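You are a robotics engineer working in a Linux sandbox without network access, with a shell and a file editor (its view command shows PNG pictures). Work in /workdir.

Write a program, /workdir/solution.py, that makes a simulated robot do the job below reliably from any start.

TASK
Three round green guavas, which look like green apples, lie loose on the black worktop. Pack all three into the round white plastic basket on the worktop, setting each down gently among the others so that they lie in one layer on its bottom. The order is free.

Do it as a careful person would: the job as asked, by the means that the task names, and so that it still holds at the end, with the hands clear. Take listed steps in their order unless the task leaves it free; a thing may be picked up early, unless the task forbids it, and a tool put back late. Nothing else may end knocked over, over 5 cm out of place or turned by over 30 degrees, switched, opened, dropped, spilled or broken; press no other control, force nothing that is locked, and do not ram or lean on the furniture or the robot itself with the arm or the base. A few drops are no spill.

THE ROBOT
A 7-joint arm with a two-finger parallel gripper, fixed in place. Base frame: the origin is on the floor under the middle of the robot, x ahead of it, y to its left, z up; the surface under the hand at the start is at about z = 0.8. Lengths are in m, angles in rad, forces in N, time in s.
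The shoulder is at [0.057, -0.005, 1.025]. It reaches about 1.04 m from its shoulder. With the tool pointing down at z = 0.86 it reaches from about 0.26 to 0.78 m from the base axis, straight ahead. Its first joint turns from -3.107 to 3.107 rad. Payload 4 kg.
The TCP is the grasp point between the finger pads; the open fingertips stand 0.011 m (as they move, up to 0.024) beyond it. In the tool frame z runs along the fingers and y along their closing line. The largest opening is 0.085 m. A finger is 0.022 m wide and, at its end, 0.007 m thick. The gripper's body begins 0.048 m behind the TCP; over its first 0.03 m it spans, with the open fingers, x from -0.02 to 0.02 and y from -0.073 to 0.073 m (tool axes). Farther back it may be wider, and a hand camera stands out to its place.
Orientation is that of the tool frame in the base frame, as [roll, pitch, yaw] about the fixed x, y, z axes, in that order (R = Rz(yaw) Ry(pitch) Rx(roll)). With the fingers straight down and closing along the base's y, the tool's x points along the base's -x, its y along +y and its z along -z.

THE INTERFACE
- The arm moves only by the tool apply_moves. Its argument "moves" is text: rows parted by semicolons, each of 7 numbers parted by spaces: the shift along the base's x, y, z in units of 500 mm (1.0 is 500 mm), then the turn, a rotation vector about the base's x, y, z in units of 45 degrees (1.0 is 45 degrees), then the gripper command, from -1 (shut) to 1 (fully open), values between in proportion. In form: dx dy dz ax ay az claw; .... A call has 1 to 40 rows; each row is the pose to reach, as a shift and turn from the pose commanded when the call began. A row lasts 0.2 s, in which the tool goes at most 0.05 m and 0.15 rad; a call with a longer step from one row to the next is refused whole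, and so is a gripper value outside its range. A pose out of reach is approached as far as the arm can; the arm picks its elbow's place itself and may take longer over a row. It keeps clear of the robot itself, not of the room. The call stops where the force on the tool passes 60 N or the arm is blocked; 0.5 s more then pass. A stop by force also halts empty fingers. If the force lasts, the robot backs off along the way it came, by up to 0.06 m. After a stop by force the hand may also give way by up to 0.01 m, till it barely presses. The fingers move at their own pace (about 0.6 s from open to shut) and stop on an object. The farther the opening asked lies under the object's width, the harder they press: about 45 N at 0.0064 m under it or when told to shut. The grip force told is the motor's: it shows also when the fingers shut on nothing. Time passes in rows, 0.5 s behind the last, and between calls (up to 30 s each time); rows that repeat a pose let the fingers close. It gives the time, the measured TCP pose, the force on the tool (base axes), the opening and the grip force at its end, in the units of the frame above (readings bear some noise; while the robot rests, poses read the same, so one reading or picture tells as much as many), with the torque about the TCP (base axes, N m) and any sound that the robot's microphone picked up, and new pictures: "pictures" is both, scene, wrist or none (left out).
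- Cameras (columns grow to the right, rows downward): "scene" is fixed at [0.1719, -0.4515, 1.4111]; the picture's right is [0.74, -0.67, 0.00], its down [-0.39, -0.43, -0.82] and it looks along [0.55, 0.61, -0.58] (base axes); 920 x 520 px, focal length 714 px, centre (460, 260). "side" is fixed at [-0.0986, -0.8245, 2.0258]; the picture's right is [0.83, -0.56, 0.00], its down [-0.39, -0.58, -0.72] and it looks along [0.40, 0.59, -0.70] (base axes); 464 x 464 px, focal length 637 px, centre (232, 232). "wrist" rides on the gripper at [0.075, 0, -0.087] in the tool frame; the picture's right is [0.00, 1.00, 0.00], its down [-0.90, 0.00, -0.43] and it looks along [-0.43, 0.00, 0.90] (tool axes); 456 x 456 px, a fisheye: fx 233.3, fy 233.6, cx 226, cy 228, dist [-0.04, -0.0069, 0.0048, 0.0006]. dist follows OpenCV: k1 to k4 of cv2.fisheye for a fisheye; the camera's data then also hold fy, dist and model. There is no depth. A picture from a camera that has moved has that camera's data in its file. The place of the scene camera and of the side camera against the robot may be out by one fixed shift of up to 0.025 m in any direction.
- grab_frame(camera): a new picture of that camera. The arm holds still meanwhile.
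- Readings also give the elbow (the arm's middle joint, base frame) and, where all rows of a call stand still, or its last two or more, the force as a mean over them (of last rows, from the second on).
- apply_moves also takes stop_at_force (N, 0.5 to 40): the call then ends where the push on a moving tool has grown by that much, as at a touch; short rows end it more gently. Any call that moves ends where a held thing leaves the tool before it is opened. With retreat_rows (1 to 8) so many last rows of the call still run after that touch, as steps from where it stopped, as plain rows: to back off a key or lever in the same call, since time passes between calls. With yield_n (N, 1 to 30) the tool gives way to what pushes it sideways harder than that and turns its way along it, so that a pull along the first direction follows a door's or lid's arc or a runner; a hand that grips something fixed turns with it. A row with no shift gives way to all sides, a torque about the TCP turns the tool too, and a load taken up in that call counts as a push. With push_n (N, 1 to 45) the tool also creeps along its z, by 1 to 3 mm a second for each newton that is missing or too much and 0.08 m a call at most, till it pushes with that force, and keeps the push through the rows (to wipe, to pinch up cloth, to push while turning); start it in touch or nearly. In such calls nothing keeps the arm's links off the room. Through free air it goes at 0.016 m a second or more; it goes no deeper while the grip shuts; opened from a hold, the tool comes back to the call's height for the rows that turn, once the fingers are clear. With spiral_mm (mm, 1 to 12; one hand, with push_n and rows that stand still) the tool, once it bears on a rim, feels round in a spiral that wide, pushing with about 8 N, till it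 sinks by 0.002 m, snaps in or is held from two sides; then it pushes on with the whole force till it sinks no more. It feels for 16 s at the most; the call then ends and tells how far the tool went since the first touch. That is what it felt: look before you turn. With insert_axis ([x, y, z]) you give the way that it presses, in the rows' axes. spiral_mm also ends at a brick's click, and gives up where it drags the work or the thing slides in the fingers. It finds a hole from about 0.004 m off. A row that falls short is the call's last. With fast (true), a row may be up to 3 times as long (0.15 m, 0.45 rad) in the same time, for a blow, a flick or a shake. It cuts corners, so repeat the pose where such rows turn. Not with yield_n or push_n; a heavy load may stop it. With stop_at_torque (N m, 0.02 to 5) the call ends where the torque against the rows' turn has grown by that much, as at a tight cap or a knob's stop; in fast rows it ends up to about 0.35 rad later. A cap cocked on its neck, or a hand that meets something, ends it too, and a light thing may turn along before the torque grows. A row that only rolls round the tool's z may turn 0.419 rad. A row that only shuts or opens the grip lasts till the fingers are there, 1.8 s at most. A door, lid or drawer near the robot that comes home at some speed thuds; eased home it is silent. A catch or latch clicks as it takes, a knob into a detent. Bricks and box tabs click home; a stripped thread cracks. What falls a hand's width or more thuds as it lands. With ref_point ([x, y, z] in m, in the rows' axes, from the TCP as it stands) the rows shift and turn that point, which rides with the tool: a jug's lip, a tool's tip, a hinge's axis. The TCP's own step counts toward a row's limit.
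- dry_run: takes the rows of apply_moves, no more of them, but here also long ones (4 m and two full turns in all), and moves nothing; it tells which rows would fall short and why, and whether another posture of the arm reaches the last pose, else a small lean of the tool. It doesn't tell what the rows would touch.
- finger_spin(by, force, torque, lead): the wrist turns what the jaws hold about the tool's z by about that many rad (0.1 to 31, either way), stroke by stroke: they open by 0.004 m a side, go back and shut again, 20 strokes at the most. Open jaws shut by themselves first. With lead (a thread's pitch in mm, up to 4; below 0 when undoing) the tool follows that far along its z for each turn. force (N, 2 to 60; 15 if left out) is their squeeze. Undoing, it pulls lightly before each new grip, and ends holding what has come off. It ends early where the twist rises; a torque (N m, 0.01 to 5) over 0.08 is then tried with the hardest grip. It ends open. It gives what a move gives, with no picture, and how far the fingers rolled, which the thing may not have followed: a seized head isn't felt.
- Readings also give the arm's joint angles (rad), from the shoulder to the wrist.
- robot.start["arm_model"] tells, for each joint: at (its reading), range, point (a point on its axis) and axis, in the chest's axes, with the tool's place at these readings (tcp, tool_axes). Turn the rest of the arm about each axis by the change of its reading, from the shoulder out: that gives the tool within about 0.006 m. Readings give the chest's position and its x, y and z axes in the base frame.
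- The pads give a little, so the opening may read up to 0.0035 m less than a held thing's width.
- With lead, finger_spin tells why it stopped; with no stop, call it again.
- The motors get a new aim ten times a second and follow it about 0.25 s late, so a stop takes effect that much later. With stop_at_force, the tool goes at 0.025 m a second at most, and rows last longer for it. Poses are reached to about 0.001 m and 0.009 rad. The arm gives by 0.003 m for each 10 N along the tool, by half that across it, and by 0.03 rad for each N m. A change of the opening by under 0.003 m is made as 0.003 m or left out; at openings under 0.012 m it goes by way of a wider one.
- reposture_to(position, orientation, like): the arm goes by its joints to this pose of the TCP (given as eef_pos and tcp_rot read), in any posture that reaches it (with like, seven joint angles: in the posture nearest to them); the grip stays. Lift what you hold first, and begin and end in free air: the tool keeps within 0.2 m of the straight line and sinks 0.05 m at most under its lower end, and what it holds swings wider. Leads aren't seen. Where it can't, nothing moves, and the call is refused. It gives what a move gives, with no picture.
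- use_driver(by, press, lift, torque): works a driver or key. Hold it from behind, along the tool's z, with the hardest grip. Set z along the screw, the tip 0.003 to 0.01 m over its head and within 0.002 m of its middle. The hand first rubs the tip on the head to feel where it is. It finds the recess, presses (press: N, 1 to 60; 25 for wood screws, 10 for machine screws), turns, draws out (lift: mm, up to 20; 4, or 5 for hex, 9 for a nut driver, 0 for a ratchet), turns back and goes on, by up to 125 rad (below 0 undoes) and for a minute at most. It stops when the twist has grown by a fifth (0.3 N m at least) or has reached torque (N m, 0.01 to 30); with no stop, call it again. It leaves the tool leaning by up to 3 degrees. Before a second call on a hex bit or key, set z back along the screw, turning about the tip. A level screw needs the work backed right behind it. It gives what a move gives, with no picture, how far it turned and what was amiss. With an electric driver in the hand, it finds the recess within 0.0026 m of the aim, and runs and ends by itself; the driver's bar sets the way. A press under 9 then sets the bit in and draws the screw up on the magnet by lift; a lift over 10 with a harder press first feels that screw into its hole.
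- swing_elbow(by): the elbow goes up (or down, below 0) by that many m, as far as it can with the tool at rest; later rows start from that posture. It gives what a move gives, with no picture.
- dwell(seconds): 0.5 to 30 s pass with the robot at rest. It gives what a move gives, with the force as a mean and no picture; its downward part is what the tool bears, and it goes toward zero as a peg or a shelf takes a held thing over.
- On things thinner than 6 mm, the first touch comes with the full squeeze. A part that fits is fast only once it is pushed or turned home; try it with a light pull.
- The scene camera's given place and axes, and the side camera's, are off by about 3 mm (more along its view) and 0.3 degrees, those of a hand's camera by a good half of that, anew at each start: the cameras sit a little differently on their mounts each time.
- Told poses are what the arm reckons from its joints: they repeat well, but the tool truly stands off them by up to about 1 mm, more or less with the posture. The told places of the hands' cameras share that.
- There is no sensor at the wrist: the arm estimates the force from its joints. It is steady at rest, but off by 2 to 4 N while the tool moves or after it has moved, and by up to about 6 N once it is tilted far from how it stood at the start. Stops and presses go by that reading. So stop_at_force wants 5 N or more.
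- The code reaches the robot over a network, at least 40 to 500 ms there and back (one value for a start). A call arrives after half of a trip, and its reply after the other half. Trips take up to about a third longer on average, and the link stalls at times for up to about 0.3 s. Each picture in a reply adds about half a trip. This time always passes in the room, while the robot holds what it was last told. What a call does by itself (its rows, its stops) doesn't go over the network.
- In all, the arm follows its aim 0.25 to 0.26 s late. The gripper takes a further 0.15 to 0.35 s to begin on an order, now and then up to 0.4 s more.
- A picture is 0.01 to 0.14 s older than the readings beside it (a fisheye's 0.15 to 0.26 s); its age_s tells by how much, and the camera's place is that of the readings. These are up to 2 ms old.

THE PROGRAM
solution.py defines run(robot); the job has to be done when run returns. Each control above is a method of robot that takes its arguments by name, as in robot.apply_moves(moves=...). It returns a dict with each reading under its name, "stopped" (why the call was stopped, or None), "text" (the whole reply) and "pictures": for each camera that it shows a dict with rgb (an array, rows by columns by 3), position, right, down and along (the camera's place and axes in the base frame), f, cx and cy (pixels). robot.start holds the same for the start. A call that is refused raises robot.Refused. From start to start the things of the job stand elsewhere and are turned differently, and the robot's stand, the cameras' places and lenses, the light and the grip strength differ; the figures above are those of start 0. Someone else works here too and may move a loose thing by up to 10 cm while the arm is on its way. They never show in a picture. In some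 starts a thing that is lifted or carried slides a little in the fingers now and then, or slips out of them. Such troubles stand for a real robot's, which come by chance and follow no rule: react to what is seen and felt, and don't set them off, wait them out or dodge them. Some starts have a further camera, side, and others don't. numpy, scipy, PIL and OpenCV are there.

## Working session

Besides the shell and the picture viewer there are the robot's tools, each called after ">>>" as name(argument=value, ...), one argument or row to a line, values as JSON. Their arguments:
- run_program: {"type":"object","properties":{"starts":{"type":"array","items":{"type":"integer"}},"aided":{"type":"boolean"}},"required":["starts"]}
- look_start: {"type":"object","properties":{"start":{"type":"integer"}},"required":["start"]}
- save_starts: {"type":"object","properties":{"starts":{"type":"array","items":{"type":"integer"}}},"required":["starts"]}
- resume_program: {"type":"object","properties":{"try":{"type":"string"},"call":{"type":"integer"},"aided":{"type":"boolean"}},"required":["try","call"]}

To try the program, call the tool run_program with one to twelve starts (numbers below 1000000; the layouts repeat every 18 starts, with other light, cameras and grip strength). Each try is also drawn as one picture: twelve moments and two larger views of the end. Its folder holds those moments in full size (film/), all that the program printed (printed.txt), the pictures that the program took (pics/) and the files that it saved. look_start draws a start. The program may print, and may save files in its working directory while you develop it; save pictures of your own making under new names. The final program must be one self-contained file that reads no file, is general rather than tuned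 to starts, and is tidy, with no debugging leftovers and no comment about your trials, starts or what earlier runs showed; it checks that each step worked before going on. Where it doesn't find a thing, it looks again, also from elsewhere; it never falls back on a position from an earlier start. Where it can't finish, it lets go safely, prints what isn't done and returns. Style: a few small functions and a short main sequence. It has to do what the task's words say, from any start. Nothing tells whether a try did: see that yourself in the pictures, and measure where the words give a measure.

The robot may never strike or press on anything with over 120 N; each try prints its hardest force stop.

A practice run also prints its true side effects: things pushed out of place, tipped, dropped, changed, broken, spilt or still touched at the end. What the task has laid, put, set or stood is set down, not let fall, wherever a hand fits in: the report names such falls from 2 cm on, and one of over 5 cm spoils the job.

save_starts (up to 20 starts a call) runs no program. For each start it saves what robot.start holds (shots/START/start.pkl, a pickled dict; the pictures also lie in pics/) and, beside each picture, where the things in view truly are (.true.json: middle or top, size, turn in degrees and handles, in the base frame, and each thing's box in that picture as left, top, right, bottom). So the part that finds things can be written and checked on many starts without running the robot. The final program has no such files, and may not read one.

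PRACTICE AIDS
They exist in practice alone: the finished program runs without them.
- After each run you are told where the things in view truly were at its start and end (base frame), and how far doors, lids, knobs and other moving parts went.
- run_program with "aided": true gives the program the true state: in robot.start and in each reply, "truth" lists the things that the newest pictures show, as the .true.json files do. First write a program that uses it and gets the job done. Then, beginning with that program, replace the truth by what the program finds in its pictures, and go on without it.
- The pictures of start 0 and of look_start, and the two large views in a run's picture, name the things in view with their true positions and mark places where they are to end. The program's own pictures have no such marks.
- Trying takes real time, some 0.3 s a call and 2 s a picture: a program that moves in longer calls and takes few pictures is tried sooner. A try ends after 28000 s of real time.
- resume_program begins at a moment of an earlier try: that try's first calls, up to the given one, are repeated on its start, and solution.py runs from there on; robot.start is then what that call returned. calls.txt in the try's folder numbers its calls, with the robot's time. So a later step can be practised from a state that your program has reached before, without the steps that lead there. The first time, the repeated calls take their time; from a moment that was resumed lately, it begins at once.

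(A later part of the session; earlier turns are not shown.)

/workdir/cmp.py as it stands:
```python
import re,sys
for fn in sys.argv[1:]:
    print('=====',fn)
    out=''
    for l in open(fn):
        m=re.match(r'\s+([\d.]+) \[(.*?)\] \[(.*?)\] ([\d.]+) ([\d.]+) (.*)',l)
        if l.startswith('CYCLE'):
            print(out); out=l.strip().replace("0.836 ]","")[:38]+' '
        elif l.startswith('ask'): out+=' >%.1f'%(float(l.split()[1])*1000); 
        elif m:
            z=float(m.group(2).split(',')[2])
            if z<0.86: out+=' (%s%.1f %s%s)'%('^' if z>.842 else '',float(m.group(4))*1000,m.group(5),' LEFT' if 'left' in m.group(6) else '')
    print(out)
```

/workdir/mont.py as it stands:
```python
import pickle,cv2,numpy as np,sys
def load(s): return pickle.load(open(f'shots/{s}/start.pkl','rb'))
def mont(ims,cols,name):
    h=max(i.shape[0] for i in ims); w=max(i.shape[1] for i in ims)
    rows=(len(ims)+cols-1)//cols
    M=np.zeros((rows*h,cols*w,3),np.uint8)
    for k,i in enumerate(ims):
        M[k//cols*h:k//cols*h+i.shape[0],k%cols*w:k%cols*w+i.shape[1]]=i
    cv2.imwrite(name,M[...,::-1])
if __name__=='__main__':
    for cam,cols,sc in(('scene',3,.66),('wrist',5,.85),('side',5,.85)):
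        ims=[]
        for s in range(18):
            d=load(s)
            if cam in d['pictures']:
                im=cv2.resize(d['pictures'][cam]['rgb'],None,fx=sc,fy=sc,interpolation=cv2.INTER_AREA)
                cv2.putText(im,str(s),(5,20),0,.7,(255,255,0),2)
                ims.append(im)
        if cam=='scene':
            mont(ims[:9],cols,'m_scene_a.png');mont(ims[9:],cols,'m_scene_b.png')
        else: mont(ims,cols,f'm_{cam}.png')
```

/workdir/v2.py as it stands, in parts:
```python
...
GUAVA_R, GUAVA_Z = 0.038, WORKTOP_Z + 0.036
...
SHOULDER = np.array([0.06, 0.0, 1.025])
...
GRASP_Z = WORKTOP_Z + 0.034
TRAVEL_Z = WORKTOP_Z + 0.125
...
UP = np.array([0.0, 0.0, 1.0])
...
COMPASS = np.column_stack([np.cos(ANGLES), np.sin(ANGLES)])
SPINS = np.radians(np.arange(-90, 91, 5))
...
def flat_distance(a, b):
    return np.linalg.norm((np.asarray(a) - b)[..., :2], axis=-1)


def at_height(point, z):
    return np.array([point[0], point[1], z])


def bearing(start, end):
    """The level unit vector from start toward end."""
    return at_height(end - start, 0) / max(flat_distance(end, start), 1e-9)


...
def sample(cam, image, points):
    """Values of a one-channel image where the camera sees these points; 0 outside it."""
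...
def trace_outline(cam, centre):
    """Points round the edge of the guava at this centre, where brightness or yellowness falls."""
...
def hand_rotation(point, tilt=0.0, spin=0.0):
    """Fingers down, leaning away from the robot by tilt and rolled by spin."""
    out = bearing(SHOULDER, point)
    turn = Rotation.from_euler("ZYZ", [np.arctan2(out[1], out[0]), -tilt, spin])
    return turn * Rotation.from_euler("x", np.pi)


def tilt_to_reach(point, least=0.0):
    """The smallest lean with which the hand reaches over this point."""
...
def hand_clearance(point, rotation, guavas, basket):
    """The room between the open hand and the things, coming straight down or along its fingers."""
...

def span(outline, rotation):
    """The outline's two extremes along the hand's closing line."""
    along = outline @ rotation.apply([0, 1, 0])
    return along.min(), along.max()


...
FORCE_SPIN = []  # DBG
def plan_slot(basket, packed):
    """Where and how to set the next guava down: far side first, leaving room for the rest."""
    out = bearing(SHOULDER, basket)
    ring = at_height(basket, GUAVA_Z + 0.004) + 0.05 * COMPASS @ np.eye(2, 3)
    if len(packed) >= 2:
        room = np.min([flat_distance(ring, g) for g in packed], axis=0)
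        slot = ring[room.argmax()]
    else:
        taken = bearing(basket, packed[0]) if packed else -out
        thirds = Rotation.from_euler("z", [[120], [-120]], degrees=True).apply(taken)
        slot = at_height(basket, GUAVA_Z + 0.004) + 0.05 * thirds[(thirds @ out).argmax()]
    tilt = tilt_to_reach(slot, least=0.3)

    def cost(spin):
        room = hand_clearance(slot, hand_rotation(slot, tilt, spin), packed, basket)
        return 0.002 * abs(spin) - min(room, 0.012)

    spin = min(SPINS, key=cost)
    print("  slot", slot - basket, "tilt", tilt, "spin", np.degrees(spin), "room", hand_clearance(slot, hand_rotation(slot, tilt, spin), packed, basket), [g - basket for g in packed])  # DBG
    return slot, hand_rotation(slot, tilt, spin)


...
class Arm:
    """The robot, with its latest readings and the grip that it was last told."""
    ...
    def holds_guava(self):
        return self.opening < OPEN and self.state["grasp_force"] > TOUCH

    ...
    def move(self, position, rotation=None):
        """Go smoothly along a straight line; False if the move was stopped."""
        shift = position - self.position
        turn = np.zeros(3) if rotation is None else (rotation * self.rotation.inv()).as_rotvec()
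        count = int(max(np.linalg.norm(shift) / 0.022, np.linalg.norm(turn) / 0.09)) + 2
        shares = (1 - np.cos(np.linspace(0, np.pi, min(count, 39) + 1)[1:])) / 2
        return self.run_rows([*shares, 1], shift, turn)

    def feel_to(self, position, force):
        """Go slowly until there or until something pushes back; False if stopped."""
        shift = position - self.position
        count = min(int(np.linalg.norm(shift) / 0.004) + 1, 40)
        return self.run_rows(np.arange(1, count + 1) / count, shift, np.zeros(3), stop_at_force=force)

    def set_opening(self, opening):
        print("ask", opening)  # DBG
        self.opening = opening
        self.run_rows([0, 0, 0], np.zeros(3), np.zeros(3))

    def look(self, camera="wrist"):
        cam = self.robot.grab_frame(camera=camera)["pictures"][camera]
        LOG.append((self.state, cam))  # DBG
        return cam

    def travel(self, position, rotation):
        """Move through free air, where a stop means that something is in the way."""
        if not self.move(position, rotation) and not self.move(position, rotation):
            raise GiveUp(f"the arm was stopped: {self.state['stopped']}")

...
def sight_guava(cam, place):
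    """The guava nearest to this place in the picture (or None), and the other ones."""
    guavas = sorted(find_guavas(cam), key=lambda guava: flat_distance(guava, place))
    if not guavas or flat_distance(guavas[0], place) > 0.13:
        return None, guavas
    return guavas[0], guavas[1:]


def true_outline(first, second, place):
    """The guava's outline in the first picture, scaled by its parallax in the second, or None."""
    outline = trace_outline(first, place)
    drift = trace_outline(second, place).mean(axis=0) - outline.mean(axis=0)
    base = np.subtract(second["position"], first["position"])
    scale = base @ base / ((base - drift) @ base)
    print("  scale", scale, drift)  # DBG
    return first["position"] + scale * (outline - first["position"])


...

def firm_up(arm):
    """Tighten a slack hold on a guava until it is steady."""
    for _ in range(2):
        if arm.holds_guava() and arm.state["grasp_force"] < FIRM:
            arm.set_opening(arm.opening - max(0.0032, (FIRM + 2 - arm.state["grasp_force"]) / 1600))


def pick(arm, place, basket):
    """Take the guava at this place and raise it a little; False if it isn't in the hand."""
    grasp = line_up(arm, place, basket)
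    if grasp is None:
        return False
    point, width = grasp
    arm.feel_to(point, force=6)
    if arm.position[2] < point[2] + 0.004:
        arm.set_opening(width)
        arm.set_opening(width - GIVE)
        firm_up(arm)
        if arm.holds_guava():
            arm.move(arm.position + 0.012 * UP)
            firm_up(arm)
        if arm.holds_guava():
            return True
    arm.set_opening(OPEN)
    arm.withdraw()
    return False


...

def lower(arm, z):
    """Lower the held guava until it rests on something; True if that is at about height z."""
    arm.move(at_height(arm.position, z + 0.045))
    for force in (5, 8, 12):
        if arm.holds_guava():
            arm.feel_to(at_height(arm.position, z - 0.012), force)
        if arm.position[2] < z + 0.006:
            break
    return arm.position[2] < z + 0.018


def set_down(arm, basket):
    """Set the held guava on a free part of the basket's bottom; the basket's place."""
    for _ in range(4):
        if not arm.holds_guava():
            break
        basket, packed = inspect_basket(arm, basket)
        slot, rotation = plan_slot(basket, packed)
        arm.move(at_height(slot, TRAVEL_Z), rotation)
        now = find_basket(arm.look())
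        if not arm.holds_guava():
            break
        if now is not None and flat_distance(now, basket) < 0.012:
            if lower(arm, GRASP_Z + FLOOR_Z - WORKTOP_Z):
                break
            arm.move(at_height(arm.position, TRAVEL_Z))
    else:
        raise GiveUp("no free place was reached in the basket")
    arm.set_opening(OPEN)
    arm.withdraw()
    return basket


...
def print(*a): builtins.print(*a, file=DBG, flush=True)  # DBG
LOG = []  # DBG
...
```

```bash
cd /workdir && cat > exp_tail.py <<'E'


def run(robot):
    global DBG; DBG = open("dbg.txt", "w")
    arm = Arm(robot)
    arm.travel(at_height(arm.position, 0.95), None)
    for t in [t for t in robot.start["truth"] if t["name"] == "guava"][:2]:
        c = np.array(t["centre"])
        for az in (-70, -45, -20, 5, 30, 55, 80):
            R = Rotation.from_euler("ZYZ", [np.radians(az), -np.radians(45), np.pi]) * Rotation.from_euler("x", np.pi)
            arm.travel(c + R.apply([0, 0, -0.11]), R)
            arm.look()
        arm.travel(at_height(arm.position, 0.97), None)
    import pickle; pickle.dump(LOG, open("log.pkl", "wb"))
E
cat v2.py exp_tail.py > solution.py
```

```text
(no output)
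```

>>> run_program(
  starts=[0],
  aided=true,
)

```text
start 0: the program ran to its end; ended at 46 s after 31 calls; force stops 0; side effects: none; picture: runs/012_start0/film.png
truly, at the start (base frame, m): guava middle [0.663, -0.178, 0.835], turned -71.0 degrees; guava basket top [0.841, 0.071, 0.804], turned -135.0 degrees; guava middle [0.632, -0.006, 0.833], turned -124.0 degrees; guava middle [0.464, 0.199, 0.835], turned -84.0 degrees; second ring key middle [0.491, 0.272, 0.806], slid to -0.0 (shut 0.0, open 0.002); plastic basket middle [0.841, 0.071, 0.83], turned -135.0 degrees; bag of dried onions middle [0.587, 0.124, 1.46], turned -135.0 degrees; pepper jar lid middle [0.936, -0.118, 0.944], turned -100.0 degrees; plastic bowl middle [0.813, -0.247, 0.827], turned -135.0 degrees; hob plus key middle [0.407, 0.357, 0.806], slid to -0.0 (shut 0.0, open 0.002); bag of greens middle [0.795, 0.345, 0.893]; pepper jar middle [0.936, -0.118, 0.874], turned -100.0 degrees
truly, at the end (base frame, m): guava middle [0.663, -0.178, 0.835], turned -71.0 degrees; guava basket top [0.841, 0.071, 0.804], turned -135.0 degrees; guava middle [0.632, -0.006, 0.833], turned -124.0 degrees; guava middle [0.464, 0.199, 0.835], turned -84.0 degrees; plastic bowl middle [0.813, -0.247, 0.827], turned -135.0 degrees; plastic basket middle [0.841, 0.071, 0.83], turned -135.0 degrees; pepper jar lid middle [0.936, -0.118, 0.944], turned -100.0 degrees; pepper jar middle [0.936, -0.118, 0.874], turned -100.0 degrees; flask carrying handle middle [0.827, -0.346, 1.027], turned to 0.0 degrees (shut -130.0, open 0.0); salt jar lid middle [1.008, -0.035, 0.944], turned -60.0 degrees; vacuum flask middle [0.888, -0.36, 0.972], turned -120.0 degrees; salt jar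 middle [1.008, -0.035, 0.874], turned -60.0 degrees; chopping board stand middle [1.013, -0.214, 0.897], turned -135.0 degrees
truly, parts that move: second ring key slides from 0 (shut) to 2 (open) mm: -0 at the start, -0 to -0 on the way, -0 at the end; hob plus key slides from 0 (shut) to 2 (open) mm: -0 at the start, -0 to -0 on the way, -0 at the end; flask carrying handle turns from -130 (shut) to 0 (open) degrees: 0 at the start, 0 to 0 on the way, 0 at the end; hob power key slides from 0 (shut) to 2 (open) mm: -0 at the start, -0 to -0 on the way, -0 at the end
```

```bash
cd /workdir && cat > t_side.py <<'E'
import pickle,numpy as np,cv2,glob
from mont import mont
from v2 import *
L=pickle.load(open(glob.glob('runs/012_*/log.pkl')[0],'rb'))
ims=[]
for k,(s,c) in enumerate(L):
    cen,yaw=((np.array([0.663,-0.178,0.835]),-71),(np.array([0.632,-0.006,0.833]),-124))[k//7]
    d=bearing(c['position'],cen); side=np.cross(d,UP)
    u,v=np.meshgrid(np.arange(-.05,.05,.0003),np.arange(.06,-.045,-.0003))
    sight=cen-c['position']; sight/=np.linalg.norm(sight); up=np.cross(side,sight)
    P=cen+u[...,None]*side+v[...,None]*up
    im=np.stack([sample(c,c['rgb'][...,j].astype(float),P) for j in range(3)],-1)
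    im=(255*(im/255)**.6).astype(np.uint8).copy()
    cv2.putText(im,'rel %d el %d'%((np.degrees(np.arctan2(side[1],side[0]))-yaw)%180,np.degrees(np.arcsin(-sight[2]))),(5,20),0,.6,(255,255,0),2)
    for z in (0.8165,0.854):
        y=int((.06-(z-cen[2])*up[2])/.0003); cv2.line(im,(0,y),(400,y),(255,0,0),1)
    ims.append(im)
mont(ims[:7]+[ims[0]*0]+ims[7:],4,'z.png')
E
python t_side.py
```

```text
(no output)
```

View /workdir/z.png

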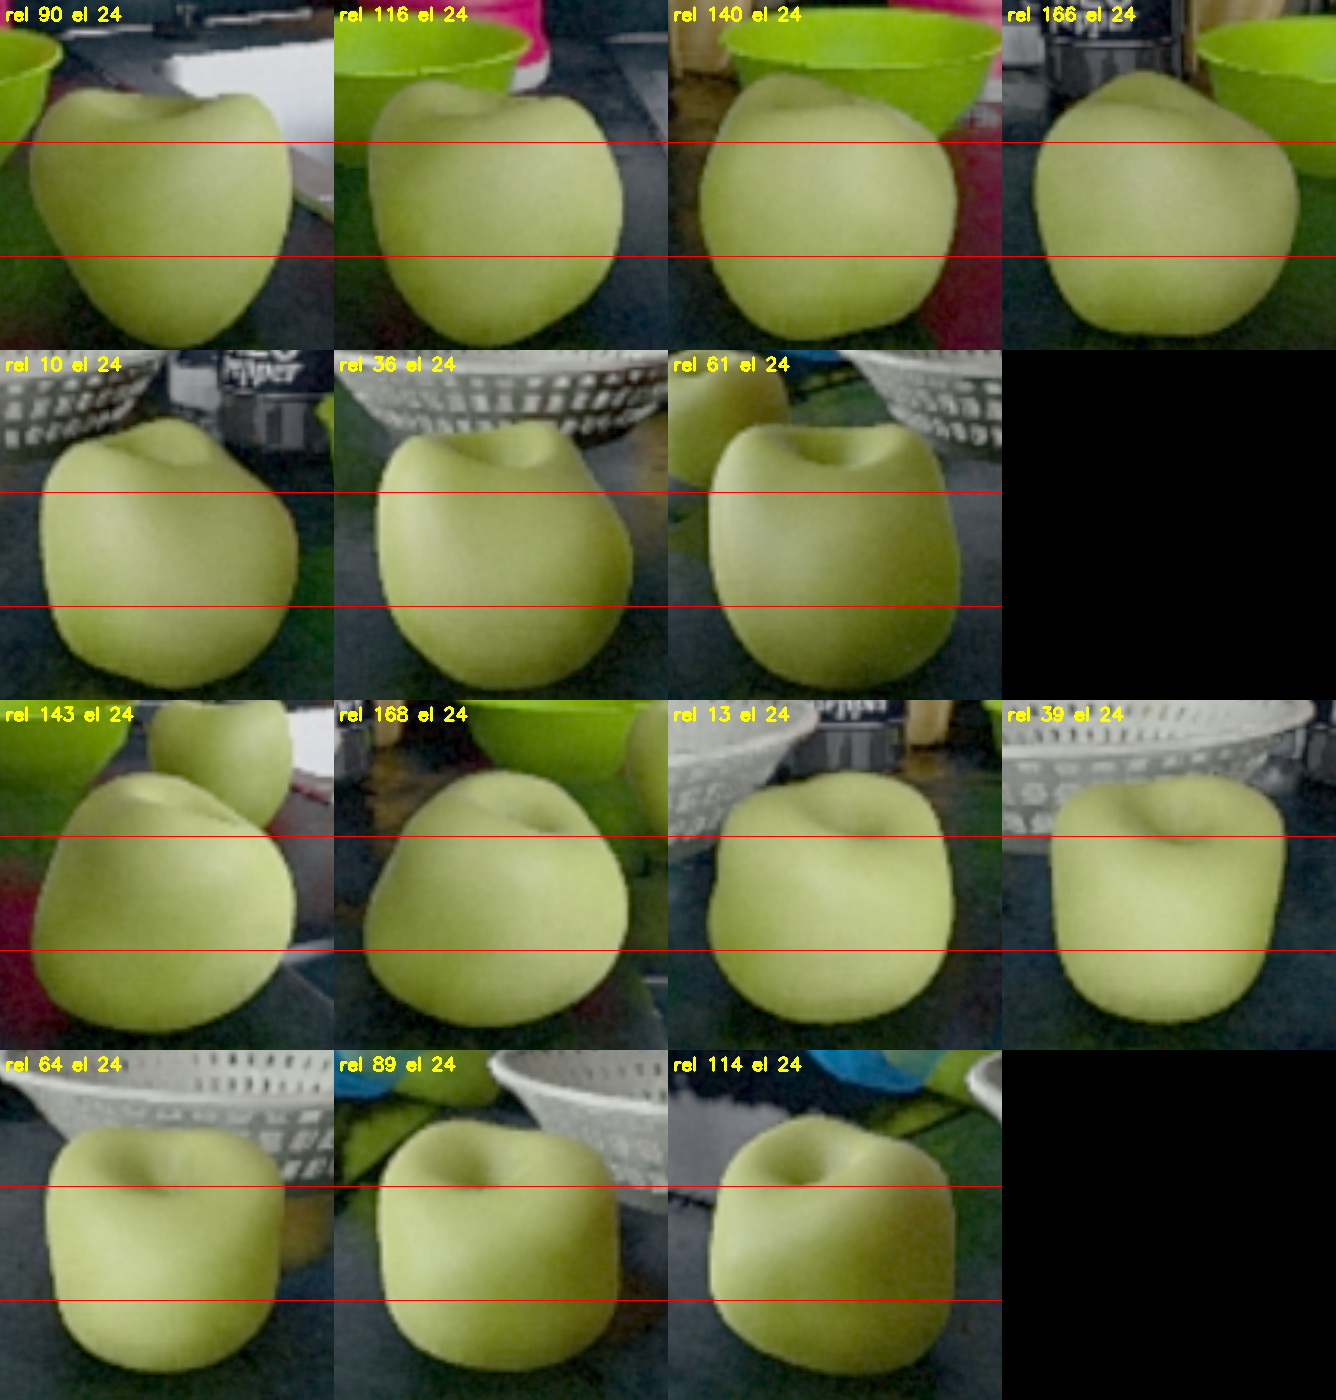

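```bash
cd /workdir && python - <<'E'
s=open('v2.py').read()
def rep(a,b):
    global s
    assert s.count(a)>=1,a
    s=s.replace(a,b)
def between(a,b,new):
    global s
    i=s.index(a); j=s.index(b,i)
    s=s[:i]+new+s[j:]
between('def span(','def plan_slot','''def extent(sightings, direction):
    """How far the guava reaches in a direction, judged from the view most nearly over that edge."""
    reaches = [((outline @ direction).max(), eye @ direction) for eye, outline in sightings]
    return min(reaches, key=lambda pair: abs(pair[0] - pair[1]))[0]


def plan_grasp(sightings, others, basket):
    """The hand's pose that takes the guava across its narrow side, and the guava's width there."""
    point = at_height(np.mean([outline for _, outline in sightings], axis=(0, 1)), GRASP_Z)
    tilt = tilt_to_reach(point)
    grasps = []
    for spin in SPINS:
        rotation = hand_rotation(point, tilt, spin)
        closing = bearing(np.zeros(3), rotation.apply([0, 1, 0]))
        low, high = -extent(sightings, -closing), extent(sightings, closing)
        middle = point + closing * ((low + high) / 2 - point @ closing)
        crowding = max(0, 0.01 - hand_clearance(middle, rotation, others, basket))
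        grasps.append((high - low + crowding + 0.0003 * abs(spin), middle, rotation, high - low))
    print("  widths", np.round([g[3] * 1000 for g in grasps[:-1:2]], 1).tolist())  # DBG
    return min(grasps, key=lambda grasp: grasp[0])[1:]


''')
between('def true_outline','def firm_up','''def survey(arm, cam, place):
    """The guava's outline from viewpoints round its edge; None if it was moved meanwhile."""
    over = at_height(arm.position + place - cam["position"], arm.position[2])
    rotation, sightings = arm.rotation, []
    for direction in COMPASS[::10]:
        arm.travel(over + [*(GUAVA_R * direction), 0], rotation)
        cam = arm.look()
        centre, _ = sight_guava(cam, place)
        if centre is None or flat_distance(centre, place) > 0.01:
            return None
        sightings.append((np.array(cam["position"]), trace_outline(cam, centre)))
    return sightings


def line_up(arm, place, basket):
    """Bring the open hand over the guava, following it if it moves; the grasp point and width."""
    for _ in range(5):
        position = at_height(place, TRAVEL_Z) - 0.06 * bearing(SHOULDER, place)
        arm.travel(position, hand_rotation(position, tilt_to_reach(place)))
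        cam, expected = arm.look(), place
        place, others = sight_guava(cam, expected)
        if place is None:
            return None
        sightings = flat_distance(place, expected) < 0.04 and survey(arm, cam, place)
        if not sightings:
            continue
        point, rotation, width = plan_grasp(sightings, others, basket)
        print("CYCLE", point, "w %.1f" % (width * 1000), "dir %d" % (np.degrees(np.arctan2(*rotation.apply([0, 1, 0])[1::-1])) % 180))  # DBG
        arm.travel(point + rotation.apply([0, 0, -0.065]), rotation)
        centre, _ = sight_guava(arm.look(), place)
        if centre is not None and flat_distance(centre, place) < 0.012:
            return point, width
    return None


''')
rep('        arm.set_opening(width)\n','')
between('def lower(','def set_down','''def lower(arm, z):
    """Lower the held guava until it rests on something; True if that is at about height z."""
    arm.move(at_height(arm.position, z + 0.045))
    for force in (5, 7):
        if arm.holds_guava() and arm.position[2] > z + 0.012:
            arm.feel_to(at_height(arm.position, z - 0.012), force)
    return arm.position[2] < z + 0.018


''')
open('v2.py','w').write(s)
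open('solution.py','w').write(s)
E
python -c "import v2"; sed -i 's/\[:38\]/[:60]/' cmp.py
```

```text
(no output)
```

>>> run_program(
  starts=[0,7,3,21,22,23],
)

```text
start 0: the program ran to its end; ended at 170 s after 106 calls; force stops 0; side effects: none; picture: runs/013_start0/film.png
truly, at the start (base frame, m): guava middle [0.663, -0.178, 0.835], turned -71.0 degrees; guava basket top [0.841, 0.071, 0.804], turned -135.0 degrees; guava middle [0.632, -0.006, 0.833], turned -124.0 degrees; guava middle [0.464, 0.199, 0.835], turned -84.0 degrees; second ring key middle [0.491, 0.272, 0.806], slid to -0.0 (shut 0.0, open 0.002); plastic basket middle [0.841, 0.071, 0.83], turned -135.0 degrees; bag of dried onions middle [0.587, 0.124, 1.46], turned -135.0 degrees; pepper jar lid middle [0.936, -0.118, 0.944], turned -100.0 degrees; plastic bowl middle [0.813, -0.247, 0.827], turned -135.0 degrees; hob plus key middle [0.407, 0.357, 0.806], slid to -0.0 (shut 0.0, open 0.002); bag of greens middle [0.795, 0.345, 0.893]; pepper jar middle [0.936, -0.118, 0.874], turned -100.0 degrees
truly, at the end (base frame, m): guava middle [0.856, 0.053, 0.834], turned 44.0 degrees; guava basket top [0.841, 0.071, 0.804], turned -135.0 degrees; guava middle [0.882, 0.118, 0.837], turned 165.0 degrees; guava middle [0.814, 0.112, 0.839], turned -179.0 degrees; plastic basket middle [0.841, 0.071, 0.83], turned -135.0 degrees; sugar jar lid middle [0.983, 0.184, 0.944], turned -85.0 degrees; pepper jar lid middle [0.936, -0.118, 0.944], turned -100.0 degrees; salt jar lid middle [1.008, -0.035, 0.944], turned -60.0 degrees; sugar jar middle [0.983, 0.184, 0.874], turned -85.0 degrees; pepper jar middle [0.936, -0.118, 0.874], turned -100.0 degrees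; salt jar middle [1.008, -0.035, 0.874], turned -60.0 degrees; fish sauce bottle middle [1.054, 0.099, 0.934], turned -95.0 degrees; bag of greens middle [0.795, 0.345, 0.893]; fish sauce bottle cap middle [1.054, 0.099, 1.063], turned -95.0 degrees; fried shallots jar middle [0.974, 0.288, 0.88], turned -75.0 degrees; net of ginger middle [0.982, 0.297, 1.061], turned -45.0 degrees
truly, parts that move: second ring key slides from 0 (shut) to 2 (open) mm: -0 at the start, -0 to -0 on the way, -0 at the end; hob plus key slides from 0 (shut) to 2 (open) mm: -0 at the start, -0 to -0 on the way, -0 at the end; hob power key slides from 0 (shut) to 2 (open) mm: -0 at the start, -0 to -0 on the way, -0 at the end; flask carrying handle turns from -130 (shut) to 0 (open) degrees: 0 at the start, 0 to 0 on the way, 0 at the end; hob minus key slides from 0 (shut) to 2 (open) mm: -0 at the start, -0 to -0 on the way, -0 at the end; first ring key slides from 0 (shut) to 2 (open) mm: -0 at the start, -0 to -0 on the way, -0 at the end; kettle switch turns from 0 (shut) to 14 (open) degrees: 0 at the start, 0 to 0 on the way, 0 at the end

start 7: the program ran to its end; ended at 174 s after 106 calls; force stops 0; side effects: none; picture: runs/013_start7/film.png
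truly, at the start (base frame, m): guava middle [0.582, -0.09, 0.835], turned 142.0 degrees; guava basket top [0.735, 0.035, 0.804], turned -135.0 degrees; guava middle [0.523, -0.178, 0.833], turned 70.0 degrees; guava middle [0.308, 0.168, 0.835], turned -98.0 degrees; second ring key middle [0.385, 0.237, 0.806], slid to -0.0 (shut 0.0, open 0.002); bag of dried onions middle [0.481, 0.088, 1.46], turned -135.0 degrees; hob plus key middle [0.3, 0.322, 0.806], slid to -0.0 (shut 0.0, open 0.002); hob power key middle [0.258, 0.364, 0.806], slid to -0.0 (shut 0.0, open 0.002); plastic basket middle [0.735, 0.035, 0.83], turned -135.0 degrees; bag of greens middle [0.689, 0.31, 0.893]
truly, at the end (base frame, m): guava middle [0.765, 0.079, 0.839], turned -157.0 degrees; guava basket top [0.735, 0.035, 0.804], turned -135.0 degrees; guava middle [0.762, -0.005, 0.837], turned -31.0 degrees; guava middle [0.693, 0.048, 0.839], turned -152.0 degrees; plastic basket middle [0.735, 0.035, 0.83], turned -135.0 degrees; sugar jar lid middle [0.877, 0.149, 0.944], turned -85.0 degrees; pepper jar lid middle [0.829, -0.153, 0.944], turned -100.0 degrees; sugar jar middle [0.877, 0.149, 0.874], turned -85.0 degrees; salt jar lid middle [0.902, -0.071, 0.944], turned -60.0 degrees; pepper jar middle [0.829, -0.153, 0.874], turned -100.0 degrees; salt jar middle [0.902, -0.071, 0.874], turned -60.0 degrees; bag of greens middle [0.689, 0.31, 0.893]; fish sauce bottle middle [0.948, 0.064, 0.934], turned -95.0 degrees; fish sauce bottle cap middle [0.948, 0.064, 1.063], turned -95.0 degrees; fried shallots jar middle [0.868, 0.253, 0.88], turned -75.0 degrees; net of ginger middle [0.876, 0.261, 1.061], turned -45.0 degrees
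truly, parts that move: second ring key slides from 0 (shut) to 2 (open) mm: -0 at the start, -0 to -0 on the way, -0 at the end; hob plus key slides from 0 (shut) to 2 (open) mm: -0 at the start, -0 to -0 on the way, -0 at the end; hob power key slides from 0 (shut) to 2 (open) mm: -0 at the start, -0 to -0 on the way, -0 at the end; hob minus key slides from 0 (shut) to 2 (open) mm: -0 at the start, -0 to -0 on the way, -0 at the end; flask carrying handle turns from -130 (shut) to 0 (open) degrees: 0 at the start, 0 to 0 on the way, 0 at the end; first ring key slides from 0 (shut) to 2 (open) mm: -0 at the start, -0 to -0 on the way, -0 at the end; kettle switch turns from 0 (shut) to 14 (open) degrees: 0 at the start, 0 to 0 on the way, 0 at the end

start 3: the program ran to its end; ended at 276 s after 179 calls; force stops 0; side effects: none; picture: runs/013_start3/film.png
truly, at the start (base frame, m): guava middle [0.561, -0.162, 0.835], turned -93.0 degrees; guava basket top [0.771, 0.071, 0.804], turned -135.0 degrees; guava middle [0.526, 0.023, 0.833], turned -110.0 degrees; guava middle [0.28, 0.318, 0.835], turned -148.0 degrees; hob plus key middle [0.336, 0.357, 0.806], slid to -0.0 (shut 0.0, open 0.002); hob power key middle [0.293, 0.4, 0.806], slid to -0.0 (shut 0.0, open 0.002); hob minus key middle [0.251, 0.442, 0.806], slid to -0.0 (shut 0.0, open 0.002); second ring key middle [0.421, 0.272, 0.806], slid to -0.0 (shut 0.0, open 0.002); first ring key middle [0.166, 0.527, 0.806], slid to -0.0 (shut 0.0, open 0.002); kettle switch middle [0.32, 0.638, 0.844], turned to 0.0 degrees (shut 0.0, open 14.0); glass kettle middle [0.329, 0.715, 0.929], turned -97.0 degrees; bag of greens middle [0.724, 0.345, 0.893]; kettle base middle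 [0.334, 0.748, 0.817], turned -97.0 degrees
truly, at the end (base frame, m): guava middle [0.814, 0.038, 0.833], turned -167.0 degrees; guava basket top [0.771, 0.071, 0.804], turned -135.0 degrees; guava middle [0.794, 0.117, 0.837], turned -64.0 degrees; guava middle [0.738, 0.036, 0.834], turned -156.0 degrees; plastic basket middle [0.771, 0.071, 0.83], turned -135.0 degrees; sugar jar lid middle [0.912, 0.184, 0.944], turned -85.0 degrees; pepper jar lid middle [0.865, -0.118, 0.944], turned -100.0 degrees; sugar jar middle [0.912, 0.184, 0.874], turned -85.0 degrees; salt jar lid middle [0.938, -0.035, 0.944], turned -60.0 degrees; pepper jar middle [0.865, -0.118, 0.874], turned -100.0 degrees; salt jar middle [0.938, -0.035, 0.874], turned -60.0 degrees; fish sauce bottle middle [0.983, 0.099, 0.934], turned -95.0 degrees; bag of greens middle [0.724, 0.345, 0.893]; fish sauce bottle cap middle [0.983, 0.099, 1.063], turned -95.0 degrees; fried shallots jar middle [0.903, 0.288, 0.88], turned -75.0 degrees; net of ginger middle [0.911, 0.297, 1.061], turned -45.0 degrees
truly, parts that move: hob plus key slides from 0 (shut) to 2 (open) mm: -0 at the start, -0 to -0 on the way, -0 at the end; hob power key slides from 0 (shut) to 2 (open) mm: -0 at the start, -0 to -0 on the way, -0 at the end; hob minus key slides from 0 (shut) to 2 (open) mm: -0 at the start, -0 to -0 on the way, -0 at the end; second ring key slides from 0 (shut) to 2 (open) mm: -0 at the start, -0 to -0 on the way, -0 at the end; first ring key slides from 0 (shut) to 2 (open) mm: -0 at the start, -0 to -0 on the way, -0 at the end; kettle switch turns from 0 (shut) to 14 (open) degrees: 0 at the start, 0 to 0 on the way, 0 at the end; flask carrying handle turns from -130 (shut) to 0 (open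) degrees: 0 at the start, 0 to 0 on the way, 0 at the end

start 21: the program ran to its end; ended at 188 s after 112 calls; force stops 0; side effects: none; picture: runs/013_start21/film.png
truly, at the start (base frame, m): guava middle [0.56, -0.162, 0.835], turned -93.0 degrees; guava basket top [0.771, 0.071, 0.804], turned -135.0 degrees; guava middle [0.526, 0.023, 0.833], turned -110.0 degrees; guava middle [0.28, 0.318, 0.835], turned -148.0 degrees; second ring key middle [0.421, 0.272, 0.806], slid to -0.0 (shut 0.0, open 0.002); plastic basket middle [0.771, 0.071, 0.83], turned -135.0 degrees; bag of dried onions middle [0.516, 0.124, 1.46], turned -135.0 degrees; plastic bowl middle [0.742, -0.247, 0.827], turned -135.0 degrees; pepper jar lid middle [0.865, -0.118, 0.944], turned -100.0 degrees; hob plus key middle [0.336, 0.357, 0.806], slid to -0.0 (shut 0.0, open 0.002); flask carrying handle middle [0.756, -0.346, 1.027], turned to 0.0 degrees (shut -130.0, open 0.0); pepper jar middle [0.865, -0.118, 0.874], turned -100.0 degrees
truly, at the end (base frame, m): guava middle [0.786, 0.123, 0.839], turned 145.0 degrees; guava basket top [0.771, 0.071, 0.804], turned -135.0 degrees; guava middle [0.81, 0.045, 0.837], turned 169.0 degrees; guava middle [0.737, 0.057, 0.839], turned -158.0 degrees; plastic basket middle [0.771, 0.071, 0.83], turned -135.0 degrees; sugar jar lid middle [0.912, 0.184, 0.944], turned -85.0 degrees; pepper jar lid middle [0.865, -0.118, 0.944], turned -100.0 degrees; salt jar lid middle [0.938, -0.035, 0.944], turned -60.0 degrees; sugar jar middle [0.912, 0.184, 0.874], turned -85.0 degrees; pepper jar middle [0.865, -0.118, 0.874], turned -100.0 degrees; salt jar middle [0.938, -0.035, 0.874], turned -60.0 degrees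; fish sauce bottle middle [0.983, 0.099, 0.934], turned -95.0 degrees; bag of greens middle [0.724, 0.345, 0.893]; fish sauce bottle cap middle [0.983, 0.099, 1.063], turned -95.0 degrees; fried shallots jar middle [0.903, 0.288, 0.88], turned -75.0 degrees; sealed still water bottle middle [1.018, 0.007, 0.935], turned -95.0 degrees
truly, parts that move: second ring key slides from 0 (shut) to 2 (open) mm: -0 at the start, -0 to -0 on the way, -0 at the end; hob plus key slides from 0 (shut) to 2 (open) mm: -0 at the start, -0 to -0 on the way, -0 at the end; flask carrying handle turns from -130 (shut) to 0 (open) degrees: 0 at the start, 0 to 0 on the way, 0 at the end; hob power key slides from 0 (shut) to 2 (open) mm: -0 at the start, -0 to -0 on the way, -0 at the end; hob minus key slides from 0 (shut) to 2 (open) mm: -0 at the start, -0 to -0 on the way, -0 at the end; first ring key slides from 0 (shut) to 2 (open) mm: -0 at the start, -0 to -0 on the way, -0 at the end; kettle switch turns from 0 (shut) to 14 (open) degrees: 0 at the start, 0 to 0 on the way, 0 at the end

start 22: the program ran to its end; ended at 166 s after 112 calls; force stops 0; side effects: none; picture: runs/013_start22/film.png
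truly, at the start (base frame, m): guava middle [0.526, -0.194, 0.835], turned -139.0 degrees; guava basket top [0.735, 0.035, 0.804], turned -135.0 degrees; guava middle [0.439, 0.06, 0.833], turned -141.0 degrees; guava middle [0.287, 0.181, 0.835], turned 100.0 degrees; plastic basket middle [0.735, 0.035, 0.83], turned -135.0 degrees; plastic bowl middle [0.707, -0.283, 0.827], turned -135.0 degrees; pepper jar lid middle [0.829, -0.153, 0.944], turned -100.0 degrees; pepper jar middle [0.829, -0.153, 0.874], turned -100.0 degrees; flask carrying handle middle [0.721, -0.381, 1.027], turned to 0.0 degrees (shut -130.0, open 0.0); salt jar lid middle [0.902, -0.071, 0.944], turned -60.0 degrees; salt jar middle [0.902, -0.071, 0.874], turned -60.0 degrees; vacuum flask middle [0.782, -0.395, 0.972], turned -120.0 degrees; second ring key middle [0.385, 0.237, 0.806], slid to -0.0 (shut 0.0, open 0.002); chopping board stand middle [0.907, -0.25, 0.897], turned -135.0 degrees; sugar jar lid middle [0.877, 0.149, 0.944], turned -85.0 degrees; chopping board middle [0.941, -0.254, 0.96], turned -135.0 degrees
truly, at the end (base frame, m): guava middle [0.762, -0.014, 0.839], turned -85.0 degrees; guava basket top [0.735, 0.036, 0.804], turned -135.0 degrees; guava middle [0.762, 0.068, 0.837], turned -57.0 degrees; guava middle [0.693, 0.031, 0.839], turned 24.0 degrees; plastic basket middle [0.735, 0.036, 0.83], turned -135.0 degrees; sugar jar lid middle [0.877, 0.149, 0.944], turned -85.0 degrees; pepper jar lid middle [0.829, -0.153, 0.944], turned -100.0 degrees; sugar jar middle [0.877, 0.149, 0.874], turned -85.0 degrees; salt jar lid middle [0.902, -0.071, 0.944], turned -60.0 degrees; pepper jar middle [0.829, -0.153, 0.874], turned -100.0 degrees; salt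 jar middle [0.902, -0.071, 0.874], turned -60.0 degrees; bag of greens middle [0.689, 0.31, 0.893]; fish sauce bottle middle [0.948, 0.064, 0.934], turned -95.0 degrees; fish sauce bottle cap middle [0.948, 0.064, 1.063], turned -95.0 degrees; fried shallots jar middle [0.868, 0.253, 0.88], turned -75.0 degrees; net of ginger middle [0.876, 0.261, 1.061], turned -45.0 degrees
truly, parts that move: flask carrying handle turns from -130 (shut) to 0 (open) degrees: 0 at the start, 0 to 0 on the way, 0 at the end; second ring key slides from 0 (shut) to 2 (open) mm: -0 at the start, -0 to -0 on the way, -0 at the end; hob plus key slides from 0 (shut) to 2 (open) mm: -0 at the start, -0 to -0 on the way, -0 at the end; kettle switch turns from 0 (shut) to 14 (open) degrees: 0 at the start, 0 to 0 on the way, 0 at the end; hob power key slides from 0 (shut) to 2 (open) mm: -0 at the start, -0 to -0 on the way, -0 at the end; hob minus key slides from 0 (shut) to 2 (open) mm: -0 at the start, -0 to -0 on the way, -0 at the end; first ring key slides from 0 (shut) to 2 (open) mm: -0 at the start, -0 to -0 on the way, -0 at the end

start 23: the program ran to its end; ended at 193 s after 118 calls; force stops 0; side effects: guava broken; picture: runs/013_start23/film.png
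truly, at the start (base frame, m): guava middle [0.519, -0.208, 0.835], turned 100.0 degrees; guava basket top [0.771, 0.071, 0.804], turned -135.0 degrees; guava middle [0.508, 0.019, 0.833], turned -147.0 degrees; guava middle [0.411, 0.169, 0.835], turned 126.0 degrees; hob plus key middle [0.336, 0.357, 0.806], slid to -0.0 (shut 0.0, open 0.002); second ring key middle [0.421, 0.272, 0.806], slid to -0.0 (shut 0.0, open 0.002); hob power key middle [0.293, 0.4, 0.806], slid to -0.0 (shut 0.0, open 0.002); hob minus key middle [0.251, 0.442, 0.806], slid to -0.0 (shut 0.0, open 0.002); kettle switch middle [0.32, 0.638, 0.844], turned to 0.0 degrees (shut 0.0, open 14.0); first ring key middle [0.166, 0.527, 0.806], slid to -0.0 (shut 0.0, open 0.002); bag of greens middle [0.724, 0.345, 0.893]; glass kettle middle [0.329, 0.715, 0.929], turned -97.0 degrees; kettle lid middle [0.334, 0.743, 1.039], turned to -0.0 degrees (shut 0.0, open 82.0); kettle base middle [0.334, 0.748, 0.817], turned -97.0 degrees
truly, at the end (base frame, m): guava middle [0.735, 0.042, 0.839], turned -128.0 degrees; guava basket top [0.771, 0.071, 0.804], turned -135.0 degrees; guava middle [0.805, 0.034, 0.837], turned 176.0 degrees; guava middle [0.765, 0.114, 0.834], turned 115.0 degrees; plastic bowl middle [0.743, -0.247, 0.827], turned -135.0 degrees; flask carrying handle middle [0.756, -0.346, 1.027], turned to 0.0 degrees (shut -130.0, open 0.0); vacuum flask middle [0.818, -0.36, 0.972], turned -120.0 degrees; pepper jar lid middle [0.865, -0.118, 0.944], turned -100.0 degrees; pepper jar middle [0.865, -0.118, 0.874], turned -100.0 degrees
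truly, parts that move: hob plus key slides from 0 (shut) to 2 (open) mm: -0 at the start, -0 to -0 on the way, -0 at the end; second ring key slides from 0 (shut) to 2 (open) mm: -0 at the start, -0 to -0 on the way, -0 at the end; hob power key slides from 0 (shut) to 2 (open) mm: -0 at the start, -0 to -0 on the way, -0 at the end; hob minus key slides from 0 (shut) to 2 (open) mm: -0 at the start, -0 to -0 on the way, -0 at the end; kettle switch turns from 0 (shut) to 14 (open) degrees: 0 at the start, 0 to 0 on the way, 0 at the end; first ring key slides from 0 (shut) to 2 (open) mm: -0 at the start, -0 to -0 on the way, -0 at the end; kettle lid turns from 0 (shut) to 82 (open) degrees: -0 at the start, -0 to -0 on the way, -0 at the end; flask carrying handle turns from -130 (shut) to 0 (open) degrees: 0 at the start, 0 to 0 on the way, 0 at the end
```

```bash
cd /workdir && python cmp.py runs/013_start*/dbg.txt | sed 's/(8[45].[0-9] 0.[0-9])//g; s/>85.0//'; grep -hE 'widths|INSIDE|packed|All three' runs/013_start{0,21}/dbg.txt | sed 's/array//g'
```

```text
===== runs/013_start0/dbg.txt

CYCLE [ 0.6324 -0.0063  0.834 ] w 67.4 dir 109   >56.4 (59.2 14.5) (^58.8 13.1) (^58.8 12.9)  (^85.3 0.0)
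CYCLE [ 0.6637 -0.1771  0.834 ] w 73.3 dir 53   >62.3 (65.2 14.3) (^65.2 12.5) (^65.2 12.8)  (^85.3 0.3)
CYCLE [0.4653 0.1999 0.834 ] w 72.9 dir 161   >61.9 (64.3 15.9) (^64.3 15.1) (^64.3 14.8)  (^85.3 0.0)
===== runs/013_start21/dbg.txt

CYCLE [0.5253 0.0223 0.834 ] w 67.0 dir 117   >56.0 (60.8 17.8) (^60.5 15.3) (^60.5 15.1)  (^85.1 0.6)
CYCLE [ 0.5604 -0.1608  0.834 ] w 73.2 dir 157   >62.2 (65.6 12.7) (^65.6 11.6) (^65.6 12.2)  (^85.1 0.6)
CYCLE [0.2818 0.3181 0.834 ] w 72.9 dir 105   >61.9 (65.9 14.7) (^65.9 14.3) (^65.6 12.7)  (^85.1 0.1)
===== runs/013_start22/dbg.txt

CYCLE [0.4398 0.0615 0.834 ] w 67.6 dir 84   >56.6 (59.2 12.5) (^59.2 11.7) (59.2 12.1)  
CYCLE [ 0.5286 -0.193   0.834 ] w 73.1 dir 107   >62.1 (65.1 16.6) (^64.8 15.4) (^64.8 15.3)  (^85.1 0.8)
CYCLE [0.2882 0.1809 0.834 ] w 73.3 dir 173   >62.3 (64.8 14.7) (^64.8 12.5) (^64.8 12.8)  (^85.1 0.0)
===== runs/013_start23/dbg.txt

CYCLE [0.5079 0.0242 0.834 ] w 66.3 dir 67   >55.3 (59.2 11.0) (^59.2 10.3) >52.1 (^56.8 11.8) (56.8 11.6)  
CYCLE [0.4104 0.1711 0.834 ] w 73.2 dir 11   >62.2 (66.9 12.4) (^66.4 11.8) (66.4 11.9)  
CYCLE [ 0.521  -0.2073  0.834 ] w 72.8 dir 170   >61.8 (66.0 11.5) (^66.0 11.2) (^66.0 10.8)  (^85.1 0.1)
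===== runs/013_start3/dbg.txt

CYCLE [0.5254 0.0247 0.834 ] w 68.1 dir 123   >57.1 (60.4 17.2) (^60.0 16.1) (60.4 13.1)  
CYCLE [ 0.5619 -0.1587  0.834 ] w 73.3 dir 162   >62.3 (65.3 12.5) (^65.3 12.6) (^64.8 11.8)  (^85.2 0.0)
CYCLE [0.2796 0.32   0.834 ] w 73.3 dir 105   >62.3 (65.6 14.9) (^65.3 13.1) (^65.3 13.5)  (^85.2 0.1)
CYCLE [0.7962 0.0154 0.834 ] w 76.0 dir 11   >65.0 (66.8 4.1) >59.4 (62.7 14.3) (^62.4 13.2) (62.4 12.5)  
CYCLE [0.8237 0.0426 0.834 ] w 71.9 dir 54   >60.9 (63.2 11.3) (^63.2 11.4) (62.7 9.0)  
===== runs/013_start7/dbg.txt

CYCLE [ 0.5833 -0.0909  0.834 ] w 73.8 dir 90   >62.8 (67.2 14.6) (^67.2 14.1) (^67.2 14.1)  (^85.2 0.1)
CYCLE [ 0.5237 -0.1785  0.834 ] w 67.2 dir 118   >56.2 (59.6 20.0) (^60.0 14.0) (^60.0 14.3)  (^85.2 0.2)
CYCLE [0.3077 0.1691 0.834 ] w 73.4 dir 144   >62.4 (66.8 14.2) (^66.4 13.5) (^66.4 13.6)  (^85.2 0.0)
INSIDE []
  widths [73.8, 75.4, 76.9, 77.7, 77.5, 76.4, 75.1, 72.5, 70.2, 69.2, 68.7, 67.4, 68.3, 69.4, 70.2, 70.8, 71.0, 72.2]
INSIDE [([ 0.0408,  0.0483, -0.024 ])]
  widths [74.1, 73.0, 73.0, 74.5, 75.4, 75.6, 74.4, 73.3, 74.3, 76.0, 77.6, 78.3, 77.9, 76.9, 76.1, 75.8, 75.3, 74.8]
INSIDE [([ 0.0415,  0.0504, -0.024 ]), ([ 0.0145, -0.0186, -0.024 ])]
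  widths [75.1, 74.1, 73.6, 75.3, 76.6, 77.5, 78.0, 77.6, 76.6, 75.5, 74.8, 74.5, 74.4, 73.4, 73.2, 74.0, 74.8, 75.1]
INSIDE [([ 0.015 , -0.0197, -0.024 ]), ([ 0.0417,  0.0508, -0.024 ]), ([-0.0265,  0.0433, -0.024 ])]
All three guavas lie on the basket's bottom.
INSIDE []
  widths [72.8, 73.9, 75.4, 76.9, 77.9, 77.9, 77.1, 75.6, 72.8, 70.1, 68.7, 67.7, 67.2, 68.5, 69.8, 70.4, 71.2, 71.4]
INSIDE [([ 0.0395, -0.0231, -0.024 ])]
  widths [73.5, 74.3, 74.8, 75.0, 74.7, 73.9, 74.4, 75.7, 77.3, 78.1, 78.1, 77.1, 76.1, 75.2, 75.0, 74.6, 74.0, 73.4]
INSIDE [([ 0.014 ,  0.0438, -0.024 ]), ([ 0.0401, -0.0231, -0.024 ])]
  widths [75.3, 75.0, 74.5, 73.8, 73.0, 72.9, 74.1, 74.7, 74.8, 74.9, 74.0, 74.3, 75.9, 77.4, 77.8, 77.8, 77.3, 76.4]
INSIDE [([ 0.0186,  0.0516, -0.024 ]), ([ 0.0388, -0.0228, -0.024 ]), ([-0.0314, -0.0135, -0.024 ])]
All three guavas lie on the basket's bottom.
```

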